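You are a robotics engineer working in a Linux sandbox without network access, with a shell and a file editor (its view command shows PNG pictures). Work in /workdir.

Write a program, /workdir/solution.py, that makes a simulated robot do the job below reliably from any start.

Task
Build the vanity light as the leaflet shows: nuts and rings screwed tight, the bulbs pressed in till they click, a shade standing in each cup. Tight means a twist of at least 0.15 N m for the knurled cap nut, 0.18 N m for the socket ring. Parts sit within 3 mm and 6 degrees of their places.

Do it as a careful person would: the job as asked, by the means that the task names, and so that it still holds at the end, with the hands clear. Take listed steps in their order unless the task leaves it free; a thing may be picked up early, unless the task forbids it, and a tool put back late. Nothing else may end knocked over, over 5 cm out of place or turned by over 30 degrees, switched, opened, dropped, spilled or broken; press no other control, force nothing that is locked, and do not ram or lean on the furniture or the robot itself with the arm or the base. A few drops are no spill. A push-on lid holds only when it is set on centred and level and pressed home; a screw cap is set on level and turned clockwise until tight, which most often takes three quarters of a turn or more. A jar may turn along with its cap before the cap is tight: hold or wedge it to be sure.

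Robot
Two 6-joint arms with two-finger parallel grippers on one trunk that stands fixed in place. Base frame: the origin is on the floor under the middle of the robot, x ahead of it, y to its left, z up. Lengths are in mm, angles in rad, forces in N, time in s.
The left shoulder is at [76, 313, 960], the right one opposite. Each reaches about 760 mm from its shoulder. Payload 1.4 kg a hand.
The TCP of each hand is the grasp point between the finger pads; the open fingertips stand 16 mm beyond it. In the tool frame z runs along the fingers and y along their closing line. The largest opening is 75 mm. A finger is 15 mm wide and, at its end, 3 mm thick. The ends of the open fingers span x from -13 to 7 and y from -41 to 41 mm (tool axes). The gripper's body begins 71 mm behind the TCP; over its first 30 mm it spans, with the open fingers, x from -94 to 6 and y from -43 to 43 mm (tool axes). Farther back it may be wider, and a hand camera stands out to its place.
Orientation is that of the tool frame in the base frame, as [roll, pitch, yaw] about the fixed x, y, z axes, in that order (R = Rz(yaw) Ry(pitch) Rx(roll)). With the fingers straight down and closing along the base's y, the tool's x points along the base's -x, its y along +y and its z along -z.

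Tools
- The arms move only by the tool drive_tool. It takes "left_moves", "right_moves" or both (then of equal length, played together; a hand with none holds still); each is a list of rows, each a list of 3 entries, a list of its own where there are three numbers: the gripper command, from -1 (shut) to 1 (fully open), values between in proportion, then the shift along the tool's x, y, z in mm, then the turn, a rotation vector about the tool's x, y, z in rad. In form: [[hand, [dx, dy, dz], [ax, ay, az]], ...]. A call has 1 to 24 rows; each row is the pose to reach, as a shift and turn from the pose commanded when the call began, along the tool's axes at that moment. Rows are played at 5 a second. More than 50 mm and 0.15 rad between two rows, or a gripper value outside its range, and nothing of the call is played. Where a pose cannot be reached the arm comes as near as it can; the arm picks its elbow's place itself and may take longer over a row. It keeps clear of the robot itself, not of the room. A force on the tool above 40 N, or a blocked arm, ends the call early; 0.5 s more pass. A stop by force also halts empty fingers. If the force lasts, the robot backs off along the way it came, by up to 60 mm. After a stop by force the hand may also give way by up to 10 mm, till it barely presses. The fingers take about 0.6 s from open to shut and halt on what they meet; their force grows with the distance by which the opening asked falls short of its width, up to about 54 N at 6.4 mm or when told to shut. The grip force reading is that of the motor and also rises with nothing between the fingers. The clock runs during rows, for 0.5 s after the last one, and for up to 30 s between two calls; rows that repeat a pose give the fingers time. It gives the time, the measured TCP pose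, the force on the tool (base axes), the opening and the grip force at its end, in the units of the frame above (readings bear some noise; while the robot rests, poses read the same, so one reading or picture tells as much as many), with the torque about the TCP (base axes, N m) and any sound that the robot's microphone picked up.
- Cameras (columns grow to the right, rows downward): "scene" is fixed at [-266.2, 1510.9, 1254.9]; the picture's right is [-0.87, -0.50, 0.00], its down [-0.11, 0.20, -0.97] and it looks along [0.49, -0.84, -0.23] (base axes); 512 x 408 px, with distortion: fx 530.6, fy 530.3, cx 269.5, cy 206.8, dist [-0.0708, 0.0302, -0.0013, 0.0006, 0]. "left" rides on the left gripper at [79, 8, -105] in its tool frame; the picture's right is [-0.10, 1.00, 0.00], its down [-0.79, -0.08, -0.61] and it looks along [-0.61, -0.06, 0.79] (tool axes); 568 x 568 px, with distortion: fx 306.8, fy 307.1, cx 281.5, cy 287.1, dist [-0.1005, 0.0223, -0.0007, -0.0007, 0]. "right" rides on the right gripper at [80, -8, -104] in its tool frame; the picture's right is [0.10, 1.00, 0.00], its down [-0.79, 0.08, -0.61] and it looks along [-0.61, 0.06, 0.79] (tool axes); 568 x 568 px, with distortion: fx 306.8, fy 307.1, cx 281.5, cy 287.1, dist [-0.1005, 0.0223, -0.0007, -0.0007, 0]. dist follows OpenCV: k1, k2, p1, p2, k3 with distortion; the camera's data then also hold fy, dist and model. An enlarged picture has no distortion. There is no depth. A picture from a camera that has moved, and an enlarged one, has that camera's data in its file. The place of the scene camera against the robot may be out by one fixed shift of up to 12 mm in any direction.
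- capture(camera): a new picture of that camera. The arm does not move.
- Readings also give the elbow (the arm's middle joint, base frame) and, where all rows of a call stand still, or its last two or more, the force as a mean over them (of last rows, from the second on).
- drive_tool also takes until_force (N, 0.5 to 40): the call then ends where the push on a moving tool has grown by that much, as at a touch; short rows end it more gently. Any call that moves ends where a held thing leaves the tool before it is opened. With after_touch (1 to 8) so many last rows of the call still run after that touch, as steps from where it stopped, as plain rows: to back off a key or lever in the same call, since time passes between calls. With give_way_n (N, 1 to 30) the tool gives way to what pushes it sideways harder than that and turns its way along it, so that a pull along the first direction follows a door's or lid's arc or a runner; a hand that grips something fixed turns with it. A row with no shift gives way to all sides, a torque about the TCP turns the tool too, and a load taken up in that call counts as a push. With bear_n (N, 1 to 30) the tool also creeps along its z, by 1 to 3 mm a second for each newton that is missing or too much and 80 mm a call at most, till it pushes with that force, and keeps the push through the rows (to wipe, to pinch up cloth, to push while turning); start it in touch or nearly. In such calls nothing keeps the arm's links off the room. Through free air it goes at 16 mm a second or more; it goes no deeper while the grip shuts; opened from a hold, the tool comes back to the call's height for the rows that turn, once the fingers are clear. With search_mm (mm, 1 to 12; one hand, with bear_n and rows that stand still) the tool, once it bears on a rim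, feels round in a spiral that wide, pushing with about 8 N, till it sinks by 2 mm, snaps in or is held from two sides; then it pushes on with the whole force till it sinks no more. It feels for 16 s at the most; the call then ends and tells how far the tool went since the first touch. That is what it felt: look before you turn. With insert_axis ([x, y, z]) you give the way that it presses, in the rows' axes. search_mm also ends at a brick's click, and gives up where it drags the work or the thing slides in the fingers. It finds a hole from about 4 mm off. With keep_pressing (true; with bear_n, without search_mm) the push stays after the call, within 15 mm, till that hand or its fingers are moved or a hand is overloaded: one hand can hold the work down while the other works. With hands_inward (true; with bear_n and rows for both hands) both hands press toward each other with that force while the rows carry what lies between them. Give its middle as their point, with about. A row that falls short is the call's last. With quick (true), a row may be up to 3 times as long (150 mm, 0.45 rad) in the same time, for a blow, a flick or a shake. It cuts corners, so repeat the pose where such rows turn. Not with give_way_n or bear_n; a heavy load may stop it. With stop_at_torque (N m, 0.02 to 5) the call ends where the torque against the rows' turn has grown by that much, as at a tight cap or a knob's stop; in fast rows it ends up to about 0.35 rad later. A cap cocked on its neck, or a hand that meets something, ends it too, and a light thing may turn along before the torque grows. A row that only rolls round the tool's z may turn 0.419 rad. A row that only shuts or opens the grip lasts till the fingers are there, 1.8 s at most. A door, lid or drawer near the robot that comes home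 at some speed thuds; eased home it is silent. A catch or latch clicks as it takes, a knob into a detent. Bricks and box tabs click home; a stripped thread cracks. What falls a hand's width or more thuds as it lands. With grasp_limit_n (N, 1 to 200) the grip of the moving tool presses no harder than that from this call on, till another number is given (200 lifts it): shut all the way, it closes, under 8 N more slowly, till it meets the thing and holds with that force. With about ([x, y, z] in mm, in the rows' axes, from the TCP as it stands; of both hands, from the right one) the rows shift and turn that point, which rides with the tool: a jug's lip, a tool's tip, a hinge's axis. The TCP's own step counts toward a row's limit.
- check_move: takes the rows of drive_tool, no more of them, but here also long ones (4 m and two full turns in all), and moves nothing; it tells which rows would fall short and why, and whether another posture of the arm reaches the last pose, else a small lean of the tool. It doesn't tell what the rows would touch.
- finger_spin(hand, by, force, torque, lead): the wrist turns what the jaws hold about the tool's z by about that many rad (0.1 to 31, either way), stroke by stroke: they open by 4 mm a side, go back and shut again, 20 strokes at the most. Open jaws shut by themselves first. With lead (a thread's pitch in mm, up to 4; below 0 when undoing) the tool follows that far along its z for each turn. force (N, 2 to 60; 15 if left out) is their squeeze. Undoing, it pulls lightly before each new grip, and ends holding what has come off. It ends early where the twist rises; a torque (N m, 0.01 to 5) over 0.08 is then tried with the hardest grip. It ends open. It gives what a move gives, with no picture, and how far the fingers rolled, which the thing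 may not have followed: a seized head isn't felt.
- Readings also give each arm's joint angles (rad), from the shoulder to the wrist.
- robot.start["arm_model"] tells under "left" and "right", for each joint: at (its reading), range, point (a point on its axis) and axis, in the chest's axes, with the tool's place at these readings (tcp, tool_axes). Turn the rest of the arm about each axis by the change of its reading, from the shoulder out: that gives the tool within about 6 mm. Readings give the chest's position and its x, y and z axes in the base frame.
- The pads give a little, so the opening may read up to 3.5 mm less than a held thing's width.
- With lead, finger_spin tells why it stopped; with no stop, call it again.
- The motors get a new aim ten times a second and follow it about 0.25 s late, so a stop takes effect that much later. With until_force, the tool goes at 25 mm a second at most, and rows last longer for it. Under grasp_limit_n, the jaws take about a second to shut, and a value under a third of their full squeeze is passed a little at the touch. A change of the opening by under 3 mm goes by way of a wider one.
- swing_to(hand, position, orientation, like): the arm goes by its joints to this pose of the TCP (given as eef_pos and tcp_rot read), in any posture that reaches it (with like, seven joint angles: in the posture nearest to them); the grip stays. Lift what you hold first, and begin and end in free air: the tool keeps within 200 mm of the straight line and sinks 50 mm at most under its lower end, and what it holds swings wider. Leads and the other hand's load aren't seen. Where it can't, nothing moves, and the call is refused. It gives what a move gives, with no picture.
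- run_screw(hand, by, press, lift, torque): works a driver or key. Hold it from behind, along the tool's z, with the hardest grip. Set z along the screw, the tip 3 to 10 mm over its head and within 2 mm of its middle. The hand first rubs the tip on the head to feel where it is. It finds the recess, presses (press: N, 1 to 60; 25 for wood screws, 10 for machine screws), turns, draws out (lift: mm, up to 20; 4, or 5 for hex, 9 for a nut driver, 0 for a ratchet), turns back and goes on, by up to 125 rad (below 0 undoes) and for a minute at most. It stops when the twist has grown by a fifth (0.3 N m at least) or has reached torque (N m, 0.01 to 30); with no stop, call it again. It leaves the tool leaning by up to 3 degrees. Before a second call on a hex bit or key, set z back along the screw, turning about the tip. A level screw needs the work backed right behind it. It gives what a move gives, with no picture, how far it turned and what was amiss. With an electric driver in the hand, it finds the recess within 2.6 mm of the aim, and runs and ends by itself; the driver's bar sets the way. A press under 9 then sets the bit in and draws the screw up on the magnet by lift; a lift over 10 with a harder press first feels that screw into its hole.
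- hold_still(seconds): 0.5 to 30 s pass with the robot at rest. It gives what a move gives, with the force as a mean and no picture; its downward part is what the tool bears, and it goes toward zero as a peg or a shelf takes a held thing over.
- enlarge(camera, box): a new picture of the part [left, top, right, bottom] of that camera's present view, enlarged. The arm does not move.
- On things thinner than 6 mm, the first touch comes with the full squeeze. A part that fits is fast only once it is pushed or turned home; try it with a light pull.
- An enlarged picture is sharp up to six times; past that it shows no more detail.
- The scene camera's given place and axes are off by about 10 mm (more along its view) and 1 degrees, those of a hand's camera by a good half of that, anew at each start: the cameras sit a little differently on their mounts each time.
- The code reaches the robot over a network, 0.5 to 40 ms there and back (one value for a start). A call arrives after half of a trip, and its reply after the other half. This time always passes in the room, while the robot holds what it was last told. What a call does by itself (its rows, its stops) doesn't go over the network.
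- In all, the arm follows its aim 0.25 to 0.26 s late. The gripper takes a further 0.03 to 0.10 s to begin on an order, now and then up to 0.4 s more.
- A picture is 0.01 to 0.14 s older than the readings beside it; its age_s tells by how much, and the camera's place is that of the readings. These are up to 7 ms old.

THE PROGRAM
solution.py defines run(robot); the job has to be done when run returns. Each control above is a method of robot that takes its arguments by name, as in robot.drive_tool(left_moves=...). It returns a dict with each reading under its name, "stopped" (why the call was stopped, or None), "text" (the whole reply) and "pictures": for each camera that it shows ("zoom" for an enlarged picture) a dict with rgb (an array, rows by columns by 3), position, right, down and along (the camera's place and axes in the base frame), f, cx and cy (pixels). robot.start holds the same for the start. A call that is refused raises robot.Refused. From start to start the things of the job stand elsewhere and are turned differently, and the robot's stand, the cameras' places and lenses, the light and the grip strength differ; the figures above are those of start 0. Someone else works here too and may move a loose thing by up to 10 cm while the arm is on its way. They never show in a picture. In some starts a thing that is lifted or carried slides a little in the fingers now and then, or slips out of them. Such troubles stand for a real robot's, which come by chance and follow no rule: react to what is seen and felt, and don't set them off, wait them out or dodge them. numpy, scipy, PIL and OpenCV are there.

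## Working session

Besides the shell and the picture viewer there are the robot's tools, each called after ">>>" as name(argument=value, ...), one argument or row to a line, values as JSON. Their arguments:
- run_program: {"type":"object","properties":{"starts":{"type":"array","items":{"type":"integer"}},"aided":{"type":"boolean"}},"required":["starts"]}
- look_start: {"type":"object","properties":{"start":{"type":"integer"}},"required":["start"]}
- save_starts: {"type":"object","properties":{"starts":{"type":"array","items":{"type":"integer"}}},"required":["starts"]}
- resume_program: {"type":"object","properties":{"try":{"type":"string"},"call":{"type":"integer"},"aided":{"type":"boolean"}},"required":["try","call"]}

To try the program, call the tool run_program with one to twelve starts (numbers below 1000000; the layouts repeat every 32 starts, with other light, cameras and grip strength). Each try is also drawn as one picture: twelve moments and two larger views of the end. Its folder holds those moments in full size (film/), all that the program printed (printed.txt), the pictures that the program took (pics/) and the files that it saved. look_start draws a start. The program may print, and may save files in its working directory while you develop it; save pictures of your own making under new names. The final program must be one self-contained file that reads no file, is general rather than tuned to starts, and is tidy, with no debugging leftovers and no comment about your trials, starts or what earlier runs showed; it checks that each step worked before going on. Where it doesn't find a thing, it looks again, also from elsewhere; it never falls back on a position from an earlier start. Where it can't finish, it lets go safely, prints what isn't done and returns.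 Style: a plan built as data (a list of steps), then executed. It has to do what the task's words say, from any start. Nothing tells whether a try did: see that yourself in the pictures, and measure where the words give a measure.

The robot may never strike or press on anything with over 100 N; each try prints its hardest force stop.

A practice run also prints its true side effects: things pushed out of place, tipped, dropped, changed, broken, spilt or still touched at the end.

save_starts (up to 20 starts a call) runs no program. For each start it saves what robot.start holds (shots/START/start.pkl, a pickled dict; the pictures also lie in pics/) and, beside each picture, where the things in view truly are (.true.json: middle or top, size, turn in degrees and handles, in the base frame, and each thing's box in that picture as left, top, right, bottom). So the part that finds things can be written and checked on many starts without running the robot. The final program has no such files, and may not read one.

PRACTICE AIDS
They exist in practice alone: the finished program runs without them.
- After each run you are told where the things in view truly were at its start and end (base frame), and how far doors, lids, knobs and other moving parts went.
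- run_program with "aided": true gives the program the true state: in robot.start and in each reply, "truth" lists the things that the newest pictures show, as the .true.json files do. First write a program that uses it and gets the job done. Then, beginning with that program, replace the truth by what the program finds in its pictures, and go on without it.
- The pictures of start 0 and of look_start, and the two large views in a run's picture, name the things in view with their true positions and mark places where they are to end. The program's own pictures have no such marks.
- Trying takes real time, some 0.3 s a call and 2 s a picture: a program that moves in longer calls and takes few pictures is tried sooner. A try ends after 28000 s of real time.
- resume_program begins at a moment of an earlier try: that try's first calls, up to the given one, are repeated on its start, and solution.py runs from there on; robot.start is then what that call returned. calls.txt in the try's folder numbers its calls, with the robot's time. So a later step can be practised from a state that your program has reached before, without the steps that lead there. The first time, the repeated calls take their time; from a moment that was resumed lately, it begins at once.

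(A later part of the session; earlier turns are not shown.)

>>> run_program(
  starts=[96,97,98,99,101,103,104,106,107,108],
  aided=true,
)

```text
start 96: the program ran to its end; ended at 732 s after 379 calls; force stops 1, the hardest at 40 N; side effects: none; picture: runs/041_start96/film.png
truly, at the start (base frame, mm): cover bar middle [380.0, 45.0, 744.0], turned -90.0 degrees; stem sleeve middle [364.0, 270.0, 750.0], turned -100.0 degrees; shade cup middle [435.0, 274.0, 748.0], turned -89.0 degrees; opal shade middle [520.0, -196.0, 782.0], turned -145.0 degrees; stem sleeve middle [461.0, 131.0, 750.0], turned -12.0 degrees; shade cup middle [561.0, 300.0, 748.0], turned 107.0 degrees; opal shade middle [383.0, -212.0, 782.0], turned 157.0 degrees; stem sleeve middle [522.0, 231.0, 750.0], turned 3.0 degrees; shade cup middle [727.0, 310.0, 748.0], turned -179.0 degrees; opal shade middle [490.0, -286.0, 782.0], turned 73.0 degrees; knurled cap nut middle [447.0, 49.0, 749.0], turned -113.0 degrees; knurled cap nut middle [394.0, -282.0, 749.0], turned -144.0 degrees; socket ring middle [608.0, -263.0, 753.0], turned 114.0 degrees; capsule bulb middle [548.0, -29.0, 766.0], turned -46.0 degrees; socket ring middle [487.0, -93.0, 753.0], turned -99.0 degrees; capsule bulb middle [474.0, -24.0, 766.0], turned 168.0 degrees
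truly, at the end (base frame, mm): cover bar middle [649.0, 17.0, 764.0], turned -90.0 degrees; stem sleeve middle [364.0, 270.0, 750.0], turned -100.0 degrees; shade cup middle [435.0, 274.0, 748.0], turned -89.0 degrees; opal shade middle [520.0, -196.0, 782.0], turned -145.0 degrees; stem sleeve middle [461.0, 131.0, 750.0], turned -12.0 degrees; shade cup middle [561.0, 300.0, 748.0], turned 107.0 degrees; opal shade middle [383.0, -212.0, 782.0], turned 157.0 degrees; stem sleeve middle [522.0, 231.0, 750.0], turned 3.0 degrees; shade cup middle [727.0, 310.0, 748.0], turned -179.0 degrees; opal shade middle [490.0, -286.0, 782.0], turned 73.0 degrees; knurled cap nut middle [447.0, 49.0, 749.0], turned -113.0 degrees; knurled cap nut middle [394.0, -282.0, 749.0], turned -144.0 degrees; socket ring middle [608.0, -263.0, 753.0], turned 114.0 degrees; capsule bulb middle [548.0, -29.0, 766.0], turned -46.0 degrees; socket ring middle [487.0, -93.0, 753.0], turned -99.0 degrees; capsule bulb middle [474.0, -24.0, 766.0], turned 168.0 degrees
put on the bar at +0 mm: the bar is not where it should be
put on the bar at +0 mm: the bar is not where it should be
put on the bar at +0 mm: the bar is not where it should be
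put on the bar at +0 mm: the left arm was stopped: stopped in row 8 (left hand): the force on the tool passed its limit at 40 N (the readings are from after the stop); the commanded pose is now the measured one
put on the bar at +0 mm: no bar is in sight
END False 732.3 cpu 212

start 97: the program ran to its end; ended at 1794 s after 818 calls; force stops 1, the hardest at 40 N; side effects: none; picture: runs/041_start97/film.png
truly, at the start (base frame, mm): cover bar middle [272.0, 16.0, 744.0], turned -90.0 degrees; stem sleeve middle [303.0, 248.0, 750.0], turned -79.0 degrees; shade cup middle [349.0, 80.0, 748.0], turned 5.0 degrees; opal shade middle [266.0, -196.0, 782.0], turned -173.0 degrees; stem sleeve middle [354.0, 321.0, 750.0], turned 68.0 degrees; shade cup middle [432.0, 359.0, 748.0], turned 128.0 degrees; opal shade middle [471.0, -213.0, 782.0], turned -65.0 degrees; stem sleeve middle [512.0, 359.0, 750.0], turned 170.0 degrees; shade cup middle [621.0, 361.0, 748.0], turned 26.0 degrees; knurled cap nut middle [362.0, 203.0, 749.0], turned 1.0 degrees; knurled cap nut middle [346.0, -48.0, 749.0], turned -6.0 degrees; socket ring middle [433.0, 41.0, 753.0], turned -122.0 degrees; capsule bulb middle [237.0, 226.0, 766.0], turned 110.0 degrees; socket ring middle [411.0, -35.0, 753.0], turned 119.0 degrees; capsule bulb middle [247.0, 287.0, 766.0], turned -65.0 degrees; socket ring middle [366.0, -215.0, 753.0], turned -77.0 degrees
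truly, at the end (base frame, mm): cover bar middle [491.0, 70.0, 774.0], turned -90.0 degrees; stem sleeve middle [491.0, -40.0, 789.0], turned -134.0 degrees; shade cup middle [490.0, -41.0, 807.0], turned 5.0 degrees; opal shade middle [489.0, 180.0, 845.0], turned -124.0 degrees; stem sleeve middle [490.0, 180.0, 789.0], turned 48.0 degrees; shade cup middle [489.0, 179.0, 807.0], turned 108.0 degrees; opal shade middle [489.0, -41.0, 845.0], turned -45.0 degrees; stem sleeve middle [489.0, 70.0, 789.0], turned 139.0 degrees; shade cup middle [489.0, 71.0, 807.0], turned -15.0 degrees; opal shade middle [489.0, 70.0, 845.0], turned -76.0 degrees; knurled cap nut middle [490.0, 15.0, 788.0], turned -65.0 degrees; knurled cap nut middle [490.0, 125.0, 788.0], turned 30.0 degrees; capsule bulb middle [490.0, -40.0, 848.0], turned 88.0 degrees; socket ring middle [490.0, -40.0, 816.0], turned -61.0 degrees; capsule bulb middle [490.0, 180.0, 848.0], turned 90.0 degrees
put on the nut at +55 mm: the right arm was stopped: stopped in row 19 (right hand): the force on the tool passed its limit at 40 N (the readings are from after the stop); the commanded pose is now the measured one
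END True 1793.7 cpu 126

start 98: the program ran to its end; ended at 1783 s after 833 calls; force stops 0; side effects: none; picture: runs/041_start98/film.png
truly, at the start (base frame, mm): cover bar middle [311.0, -72.0, 744.0], turned -90.0 degrees; stem sleeve middle [464.0, 122.0, 750.0], turned -61.0 degrees; shade cup middle [336.0, 181.0, 748.0], turned -73.0 degrees; opal shade middle [354.0, -361.0, 782.0], turned 110.0 degrees; stem sleeve middle [423.0, 180.0, 750.0], turned 51.0 degrees; shade cup middle [490.0, 229.0, 748.0], turned 176.0 degrees; opal shade middle [405.0, -282.0, 782.0], turned 171.0 degrees; stem sleeve middle [397.0, -34.0, 750.0], turned -32.0 degrees; shade cup middle [557.0, 145.0, 748.0], turned -96.0 degrees; opal shade middle [692.0, -353.0, 782.0], turned 151.0 degrees; knurled cap nut middle [379.0, 59.0, 749.0], turned 126.0 degrees; knurled cap nut middle [510.0, -293.0, 749.0], turned 124.0 degrees; socket ring middle [455.0, -187.0, 753.0], turned 102.0 degrees; capsule bulb middle [344.0, -298.0, 766.0], turned -115.0 degrees; socket ring middle [390.0, -199.0, 753.0], turned -172.0 degrees; capsule bulb middle [297.0, -300.0, 766.0], turned -137.0 degrees
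truly, at the end (base frame, mm): cover bar middle [540.0, -81.0, 774.0], turned -90.0 degrees; stem sleeve middle [540.0, -80.0, 789.0], turned -82.0 degrees; shade cup middle [539.0, -190.0, 807.0], turned -125.0 degrees; opal shade middle [540.0, -79.0, 845.0], turned -141.0 degrees; stem sleeve middle [540.0, 30.0, 789.0], turned 31.0 degrees; shade cup middle [540.0, -79.0, 807.0], turned 175.0 degrees; opal shade middle [538.0, -190.0, 845.0], turned -120.0 degrees; stem sleeve middle [539.0, -190.0, 789.0], turned -53.0 degrees; shade cup middle [540.0, 30.0, 807.0], turned -87.0 degrees; opal shade middle [539.0, 30.0, 845.0], turned 166.0 degrees; knurled cap nut middle [540.0, -135.0, 788.0], turned 85.0 degrees; knurled cap nut middle [540.0, -25.0, 788.0], turned 157.0 degrees; socket ring middle [540.0, -190.0, 816.0], turned 73.0 degrees; capsule bulb middle [540.0, -80.0, 848.0], turned -84.0 degrees; socket ring middle [540.0, 30.0, 816.0], turned -157.0 degrees; capsule bulb middle [540.0, 30.0, 848.0], turned -90.0 degrees
put on the ring at +0 mm: the ring is not where it should be
END True 1783.3 cpu 117

start 99: the program ran to its end; ended at 2112 s after 987 calls; force stops 0; side effects: none; picture: runs/041_start99/film.png
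truly, at the start (base frame, mm): cover bar middle [368.0, 14.0, 744.0], turned -87.0 degrees; stem sleeve middle [503.0, 117.0, 750.0], turned 64.0 degrees; shade cup middle [401.0, 312.0, 748.0], turned -80.0 degrees; opal shade middle [368.0, -206.0, 782.0], turned -130.0 degrees; stem sleeve middle [442.0, 121.0, 750.0], turned 5.0 degrees; shade cup middle [506.0, 192.0, 748.0], turned -146.0 degrees; opal shade middle [473.0, -256.0, 782.0], turned 137.0 degrees; stem sleeve middle [555.0, 266.0, 750.0], turned 162.0 degrees; shade cup middle [685.0, 299.0, 748.0], turned -140.0 degrees; opal shade middle [587.0, -258.0, 782.0], turned 42.0 degrees; knurled cap nut middle [530.0, -20.0, 749.0], turned 139.0 degrees; knurled cap nut middle [671.0, -292.0, 749.0], turned -147.0 degrees; socket ring middle [443.0, -62.0, 753.0], turned -29.0 degrees; capsule bulb middle [632.0, -77.0, 766.0], turned -83.0 degrees; socket ring middle [546.0, -177.0, 753.0], turned 168.0 degrees; capsule bulb middle [430.0, -188.0, 766.0], turned 149.0 degrees
truly, at the end (base frame, mm): cover bar middle [589.0, 19.0, 774.0], turned -90.0 degrees; stem sleeve middle [590.0, 130.0, 789.0], turned 134.0 degrees; shade cup middle [590.0, 131.0, 807.0], turned -169.0 degrees; opal shade middle [591.0, 131.0, 845.0], turned -93.0 degrees; stem sleeve middle [591.0, -90.0, 789.0], turned -25.0 degrees; shade cup middle [589.0, 20.0, 807.0], turned -176.0 degrees; opal shade middle [589.0, 21.0, 845.0], turned 157.0 degrees; stem sleeve middle [590.0, 20.0, 789.0], turned 146.0 degrees; shade cup middle [591.0, -89.0, 807.0], turned -143.0 degrees; opal shade middle [591.0, -89.0, 845.0], turned 63.0 degrees; knurled cap nut middle [590.0, 75.0, 788.0], turned 118.0 degrees; knurled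 cap nut middle [590.0, -35.0, 788.0], turned 179.0 degrees; capsule bulb middle [590.0, -90.0, 848.0], turned -91.0 degrees; socket ring middle [590.0, -90.0, 816.0], turned 179.0 degrees
put on the sleeve at +0 mm: the sleeve is not where it should be
END True 2112.5 cpu 183

start 101: the program ran to its end; ended at 1749 s after 782 calls; force stops 0; side effects: none; picture: runs/041_start101/film.png
truly, at the start (base frame, mm): cover bar middle [328.0, -30.0, 744.0], turned -90.0 degrees; stem sleeve middle [340.0, 243.0, 750.0], turned 60.0 degrees; shade cup middle [407.0, 77.0, 748.0], turned 93.0 degrees; opal shade middle [372.0, -275.0, 782.0], turned 19.0 degrees; stem sleeve middle [398.0, 3.0, 750.0], turned 137.0 degrees; shade cup middle [466.0, 178.0, 748.0], turned -87.0 degrees; opal shade middle [504.0, -279.0, 782.0], turned 21.0 degrees; stem sleeve middle [527.0, 251.0, 750.0], turned -5.0 degrees; shade cup middle [741.0, 267.0, 748.0], turned -19.0 degrees; opal shade middle [585.0, -287.0, 782.0], turned 158.0 degrees; knurled cap nut middle [404.0, 179.0, 749.0], turned -76.0 degrees; socket ring middle [461.0, -186.0, 753.0], turned -155.0 degrees; capsule bulb middle [495.0, -133.0, 766.0], turned 144.0 degrees; socket ring middle [413.0, -124.0, 753.0], turned 53.0 degrees; capsule bulb middle [492.0, -43.0, 766.0], turned 60.0 degrees; socket ring middle [289.0, -321.0, 753.0], turned -91.0 degrees
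truly, at the end (base frame, mm): cover bar middle [540.0, -31.0, 774.0], turned -90.0 degrees; stem sleeve middle [539.0, -30.0, 789.0], turned 31.0 degrees; shade cup middle [540.0, -140.0, 807.0], turned 42.0 degrees; opal shade middle [541.0, 78.0, 845.0], turned 55.0 degrees; stem sleeve middle [539.0, -140.0, 789.0], turned 116.0 degrees; shade cup middle [540.0, 79.0, 807.0], turned -111.0 degrees; opal shade middle [541.0, -140.0, 845.0], turned 35.0 degrees; stem sleeve middle [540.0, 80.0, 789.0], turned -25.0 degrees; shade cup middle [539.0, -29.0, 807.0], turned -9.0 degrees; opal shade middle [540.0, -29.0, 845.0], turned -170.0 degrees; knurled cap nut middle [540.0, 25.0, 788.0], turned -132.0 degrees; knurled cap nut middle [540.0, -85.0, 788.0], turned -50.0 degrees; socket ring middle [540.0, -140.0, 816.0], turned -169.0 degrees; capsule bulb middle [540.0, -140.0, 848.0], turned 95.0 degrees
END True 1748.5 cpu 138

start 103: the program ran to its end; ended at 2335 s after 1074 calls; force stops 0; side effects: none; picture: runs/041_start103/film.png
truly, at the start (base frame, mm): cover bar middle [362.0, -94.0, 744.0], turned -91.0 degrees; stem sleeve middle [488.0, 120.0, 750.0], turned 16.0 degrees; shade cup middle [483.0, 199.0, 748.0], turned -75.0 degrees; opal shade middle [437.0, -401.0, 782.0], turned -23.0 degrees; stem sleeve middle [538.0, -11.0, 750.0], turned 102.0 degrees; shade cup middle [585.0, 182.0, 748.0], turned 116.0 degrees; opal shade middle [539.0, -348.0, 782.0], turned -103.0 degrees; stem sleeve middle [429.0, -103.0, 750.0], turned -87.0 degrees; shade cup middle [752.0, 201.0, 748.0], turned 22.0 degrees; opal shade middle [452.0, -250.0, 782.0], turned -102.0 degrees; knurled cap nut middle [437.0, 64.0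, 749.0], turned -51.0 degrees; knurled cap nut middle [428.0, -312.0, 749.0], turned -113.0 degrees; socket ring middle [433.0, -41.0, 753.0], turned -102.0 degrees; capsule bulb middle [549.0, -166.0, 766.0], turned -112.0 degrees; socket ring middle [352.0, -341.0, 753.0], turned -35.0 degrees; capsule bulb middle [530.0, -102.0, 766.0], turned -112.0 degrees
truly, at the end (base frame, mm): cover bar middle [590.0, -81.0, 774.0], turned -90.0 degrees; stem sleeve middle [590.0, -190.0, 789.0], turned -42.0 degrees; shade cup middle [589.0, -190.0, 807.0], turned -132.0 degrees; opal shade middle [589.0, -190.0, 845.0], turned -53.0 degrees; stem sleeve middle [590.0, -80.0, 789.0], turned 123.0 degrees; shade cup middle [590.0, 29.0, 807.0], turned 129.0 degrees; opal shade middle [591.0, -79.0, 845.0], turned -85.0 degrees; stem sleeve middle [590.0, 30.0, 789.0], turned -97.0 degrees; shade cup middle [589.0, -79.0, 807.0], turned 21.0 degrees; opal shade middle [590.0, 30.0, 845.0], turned -80.0 degrees; knurled cap nut middle [590.0, -25.0, 788.0], turned -86.0 degrees; knurled cap nut middle [590.0, -135.0, 788.0], turned -140.0 degrees; capsule bulb middle [590.0, -190.0, 848.0], turned -94.0 degrees; socket ring middle [590.0, -190.0, 816.0], turned -114.0 degrees
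put on the sleeve at +0 mm: the right hand lost its hold
screw tight the ring at -110 mm: the ring does not sit in its place
screw tight the ring at -110 mm: the ring does not come up
screw tight the ring at -110 mm: the ring does not come up
END True 2334.8 cpu 158

start 104: the program ran to its end; ended at 2071 s after 904 calls; force stops 0; side effects: none; picture: runs/041_start104/film.png
truly, at the start (base frame, mm): cover bar middle [319.0, -30.0, 744.0], turned -86.0 degrees; stem sleeve middle [511.0, 263.0, 750.0], turned 60.0 degrees; shade cup middle [330.0, 230.0, 748.0], turned 49.0 degrees; opal shade middle [455.0, -335.0, 782.0], turned -35.0 degrees; stem sleeve middle [405.0, 131.0, 750.0], turned -62.0 degrees; shade cup middle [425.0, 254.0, 748.0], turned -152.0 degrees; opal shade middle [308.0, -327.0, 782.0], turned 154.0 degrees; stem sleeve middle [409.0, 69.0, 750.0], turned -72.0 degrees; shade cup middle [636.0, 227.0, 748.0], turned -55.0 degrees; opal shade middle [587.0, -340.0, 782.0], turned -130.0 degrees; knurled cap nut middle [462.0, 185.0, 749.0], turned -70.0 degrees; knurled cap nut middle [386.0, -256.0, 749.0], turned -162.0 degrees; socket ring middle [381.0, -318.0, 753.0], turned -40.0 degrees; capsule bulb middle [475.0, 72.0, 748.0], turned 157.0 degrees; socket ring middle [304.0, -256.0, 753.0], turned 33.0 degrees; capsule bulb middle [449.0, -141.0, 766.0], turned -162.0 degrees
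truly, at the end (base frame, mm): cover bar middle [540.0, -30.0, 774.0], turned -90.0 degrees; stem sleeve middle [540.0, 80.0, 789.0], turned 40.0 degrees; shade cup middle [539.0, -140.0, 807.0], turned 9.0 degrees; opal shade middle [538.0, -140.0, 845.0], turned -65.0 degrees; stem sleeve middle [539.0, -30.0, 789.0], turned -83.0 degrees; shade cup middle [541.0, 80.0, 807.0], turned -113.0 degrees; opal shade middle [542.0, 79.0, 845.0], turned -166.0 degrees; stem sleeve middle [540.0, -140.0, 789.0], turned -100.0 degrees; shade cup middle [539.0, -29.0, 807.0], turned -85.0 degrees; opal shade middle [540.0, -30.0, 845.0], turned -120.0 degrees; knurled cap nut middle [540.0, 25.0, 788.0], turned -40.0 degrees; knurled cap nut middle [540.0, -85.0, 788.0], turned 111.0 degrees; socket ring middle [540.0, -140.0, 816.0], turned -57.0 degrees; capsule bulb middle [540.0, -140.0, 848.0], turned -92.0 degrees
put on the nut at +55 mm: the right hand lost its hold
END True 2070.8 cpu 242

start 106: the program ran to its end; ended at 1940 s after 891 calls; force stops 0; side effects: none; picture: runs/041_start106/film.png
truly, at the start (base frame, mm): cover bar middle [327.0, -79.0, 744.0], turned -91.0 degrees; stem sleeve middle [386.0, 127.0, 750.0], turned -71.0 degrees; shade cup middle [445.0, 191.0, 748.0], turned -88.0 degrees; opal shade middle [329.0, -374.0, 782.0], turned -126.0 degrees; stem sleeve middle [334.0, 189.0, 750.0], turned -82.0 degrees; shade cup middle [543.0, 197.0, 748.0], turned -131.0 degrees; opal shade middle [442.0, -272.0, 782.0], turned -166.0 degrees; stem sleeve middle [308.0, 124.0, 750.0], turned 82.0 degrees; shade cup middle [472.0, 31.0, 748.0], turned -110.0 degrees; opal shade middle [571.0, -366.0, 782.0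], turned -23.0 degrees; knurled cap nut middle [306.0, 237.0, 749.0], turned 80.0 degrees; knurled cap nut middle [405.0, 20.0, 749.0], turned 105.0 degrees; socket ring middle [496.0, -378.0, 753.0], turned -61.0 degrees; capsule bulb middle [492.0, -40.0, 766.0], turned -61.0 degrees; socket ring middle [444.0, -196.0, 753.0], turned 49.0 degrees; capsule bulb middle [563.0, 111.0, 766.0], turned -80.0 degrees
truly, at the end (base frame, mm): cover bar middle [540.0, -80.0, 774.0], turned -90.0 degrees; stem sleeve middle [540.0, -80.0, 789.0], turned -91.0 degrees; shade cup middle [539.0, -81.0, 807.0], turned -105.0 degrees; opal shade middle [540.0, -80.0, 845.0], turned -156.0 degrees; stem sleeve middle [540.0, 30.0, 789.0], turned -98.0 degrees; shade cup middle [539.0, 30.0, 807.0], turned -151.0 degrees; opal shade middle [539.0, -190.0, 845.0], turned -177.0 degrees; stem sleeve middle [539.0, -190.0, 789.0], turned 34.0 degrees; shade cup middle [539.0, -190.0, 807.0], turned -129.0 degrees; opal shade middle [540.0, 31.0, 845.0], turned 15.0 degrees; knurled cap nut middle [540.0, -25.0, 788.0], turned 19.0 degrees; knurled cap nut middle [540.0, -135.0, 788.0], turned 49.0 degrees; capsule bulb middle [540.0, -190.0, 848.0], turned -91.0 degrees; capsule bulb middle [540.0, 30.0, 848.0], turned -87.0 degrees
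put on the ring at +0 mm: the ring is not where it should be
put on the shade at +110 mm: the right hand lost its hold
END True 1940.1 cpu 143

start 107: the program ran to its end; ended at 2059 s after 927 calls; force stops 0; side effects: none; picture: runs/041_start107/film.png
truly, at the start (base frame, mm): cover bar middle [271.0, -105.0, 744.0], turned -90.0 degrees; stem sleeve middle [270.0, 152.0, 750.0], turned 11.0 degrees; shade cup middle [336.0, 152.0, 748.0], turned -93.0 degrees; opal shade middle [350.0, -259.0, 782.0], turned -70.0 degrees; stem sleeve middle [659.0, 160.0, 750.0], turned 24.0 degrees; shade cup middle [422.0, 136.0, 748.0], turned 117.0 degrees; opal shade middle [358.0, -364.0, 782.0], turned -127.0 degrees; stem sleeve middle [395.0, 54.0, 750.0], turned -72.0 degrees; shade cup middle [529.0, 180.0, 748.0], turned 32.0 degrees; opal shade middle [488.0, -373.0, 782.0], turned 53.0 degrees; knurled cap nut middle [433.0, -112.0, 749.0], turned 118.0 degrees; knurled cap nut middle [374.0, -428.0, 749.0], turned -93.0 degrees; socket ring middle [273.0, -399.0, 753.0], turned 45.0 degrees; capsule bulb middle [428.0, -198.0, 766.0], turned 103.0 degrees; socket ring middle [253.0, -324.0, 753.0], turned 85.0 degrees; capsule bulb middle [342.0, -116.0, 766.0], turned -30.0 degrees
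truly, at the end (base frame, mm): cover bar middle [490.0, -131.0, 774.0], turned -90.0 degrees; stem sleeve middle [490.0, -130.0, 789.0], turned -58.0 degrees; shade cup middle [489.0, -131.0, 807.0], turned -133.0 degrees; opal shade middle [489.0, -20.0, 845.0], turned -42.0 degrees; stem sleeve middle [490.0, -20.0, 789.0], turned 4.0 degrees; shade cup middle [490.0, -241.0, 807.0], turned 68.0 degrees; opal shade middle [489.0, -242.0, 845.0], turned -58.0 degrees; stem sleeve middle [490.0, -240.0, 789.0], turned -112.0 degrees; shade cup middle [489.0, -20.0, 807.0], turned 12.0 degrees; opal shade middle [488.0, -131.0, 845.0], turned 104.0 degrees; knurled cap nut middle [490.0, -75.0, 788.0], turned 113.0 degrees; knurled cap nut middle [490.0, -185.0, 788.0], turned -38.0 degrees; socket ring middle [490.0, -240.0, 816.0], turned 153.0 degrees; capsule bulb middle [490.0, -20.0, 848.0], turned -87.0 degrees; capsule bulb middle [490.0, -240.0, 848.0], turned 87.0 degrees
put on the sleeve at +0 mm: the sleeve is not where it should be
put on the shade at +110 mm: the shade is not where it should be
END True 2059.2 cpu 201

start 108: the program ran to its end; ended at 1892 s after 861 calls; force stops 0; side effects: none; picture: runs/041_start108/film.png
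truly, at the start (base frame, mm): cover bar middle [309.0, -40.0, 744.0], turned -89.0 degrees; stem sleeve middle [676.0, 221.0, 750.0], turned -105.0 degrees; shade cup middle [377.0, 246.0, 748.0], turned -51.0 degrees; opal shade middle [377.0, -289.0, 782.0], turned 173.0 degrees; stem sleeve middle [472.0, 82.0, 750.0], turned -23.0 degrees; shade cup middle [478.0, 236.0, 748.0], turned 114.0 degrees; opal shade middle [449.0, -164.0, 782.0], turned -9.0 degrees; stem sleeve middle [343.0, 164.0, 750.0], turned -76.0 degrees; shade cup middle [575.0, 248.0, 748.0], turned -98.0 degrees; opal shade middle [511.0, -298.0, 782.0], turned 178.0 degrees; knurled cap nut middle [475.0, 161.0, 749.0], turned -67.0 degrees; knurled cap nut middle [371.0, 55.0, 749.0], turned 69.0 degrees; socket ring middle [696.0, -296.0, 753.0], turned -134.0 degrees; capsule bulb middle [584.0, -16.0, 766.0], turned -170.0 degrees; socket ring middle [406.0, 113.0, 753.0], turned -117.0 degrees; capsule bulb middle [436.0, -243.0, 766.0], turned 160.0 degrees
truly, at the end (base frame, mm): cover bar middle [540.0, -31.0, 774.0], turned -90.0 degrees; stem sleeve middle [540.0, -31.0, 789.0], turned -85.0 degrees; shade cup middle [539.0, -140.0, 807.0], turned -100.0 degrees; opal shade middle [540.0, -31.0, 845.0], turned -157.0 degrees; stem sleeve middle [540.0, 80.0, 789.0], turned -23.0 degrees; shade cup middle [539.0, 79.0, 807.0], turned 93.0 degrees; opal shade middle [539.0, 81.0, 845.0], turned 11.0 degrees; stem sleeve middle [540.0, -140.0, 789.0], turned -106.0 degrees; shade cup middle [539.0, -30.0, 807.0], turned -120.0 degrees; opal shade middle [538.0, -140.0, 845.0], turned -163.0 degrees; knurled cap nut middle [540.0, 25.0, 788.0], turned -75.0 degrees; knurled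 cap nut middle [540.0, -85.0, 788.0], turned 17.0 degrees; capsule bulb middle [540.0, 80.0, 848.0], turned -83.0 degrees; socket ring middle [540.0, -140.0, 816.0], turned -161.0 degrees; capsule bulb middle [540.0, -140.0, 848.0], turned -92.0 degrees; capsule bulb middle [540.0, -30.0, 848.0], turned 87.0 degrees
END True 1892.4 cpu 200
```

```bash
cd /workdir/dev; ls; wc -l src/*.py; cat tr; cat lg; cat sm
```

```text
_e.py
build.py
c1.pkl
c1.py
c2.py
c3.py
c3_14.pkl
c3_2.pkl
c3_9.pkl
c4.py
ed.py
f1.py
f2.py
f3.py
g1.pkl
g1.py
g2.py
g3.pkl
g3.py
gfit.py
harness.py
k1.py
k2.py
k3.py
kin.py
kin0.py
lg
lib.py
mont.py
off.py
ov.py
p1.py
p10.py
p11.py
p12.py
p13.py
p14.py
p15.py
p16.py
p17.py
p18.py
p19.py
p2.py
p20.py
p3.py
p4.py
p5.py
p6.py
p7.py
p8.py
p9.py
q1.py
q10.py
q2.py
q3.py
q4.py
q5.py
q6.py
q7.py
q8.pkl
q8.py
q9.py
r1.pkl
r1.py
r2.py
r3.py
r4.py
r5.py
r6.py
r7.py
s1.py
s2.py
s3.py
s4.py
sm
src
src_v1
src_v2
src_v3
src_v4
src_v5
src_v6
src_v7
src_v8
st1.py
st2.py
t1.py
t2.py
t3.py
t4.py
t5.py
tidy.py
tile.py
tmp
tr
u.py
v1.py
v2.py
v3.py
v4.py
v5.py
v6.py
vis0.py
x1.py
x10.py
x11.py
x12.py
x13.py
x14.py
x15.py
x16.py
x2.py
x3.py
x4.py
x5.py
x6.py
x7.py
x8.py
x9.py
x_survey.py
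xfull.py
   169 src/a_geometry.py
   255 src/b_shapes.py
   157 src/c_vision.py
    98 src/d_belief.py
   317 src/e_arm.py
   135 src/f_scene.py
   290 src/g_survey.py
   327 src/h_planning.py
   490 src/i_skills.py
    89 src/j_plan.py
  2327 total
#!/bin/bash
# usage: tr run start pattern before : lines before each matching PRINT
grep -av "None [a-z]* joints allow a turn[^|]*$" /workdir/runs/$(printf %03d $1)_start$2/log.txt | grep -av "TROUBLE in" | grep -a -m${5:-9} -B${4:-6} "PRINT.*$3" | sed 's/\[ */[/g; s/  */ /g; s/\. / /g; s/\.\]/]/g; s/, / /g' | cut -c1-${W:-170}
#!/bin/bash
# usage: lg run start from to [grep -v pattern]
awk -v a=${3:-0} -v b=${4:-99999} '($1+0>=a && $1+0<=b && $1 ~ /^[0-9]+$/) || /Error|Trouble/' /workdir/runs/$(printf %03d $1)_start$2/log.txt | grep -v "None [a-z]* joints allow a turn[^|]*$" | grep -Ev "${5:-XXXX}" | sed 's/\[ */[/g; s/  */ /g; s/\. / /g; s/\.\]/]/g; s/, / /g' | cut -c1-${W:-260}
#!/bin/bash
# usage: sm run : short summary of every start
for d in /workdir/runs/$(printf %03d $1)_start*; do echo "== $(basename $d)"; grep -E "PRINT|Error|FALLEN|FOUND|TRUTH \[.+\]|missing \[.+\]|REFUSED|blocked|force on|out of reach|thud|crack" $d/log.txt | sed 's/\[ */[/g; s/  */ /g' | cut -c1-${W:-150}; awk '/dragged/{d++} / enter /{e++} END{print " enters",e,"drags",d}' $d/log.txt; done
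```

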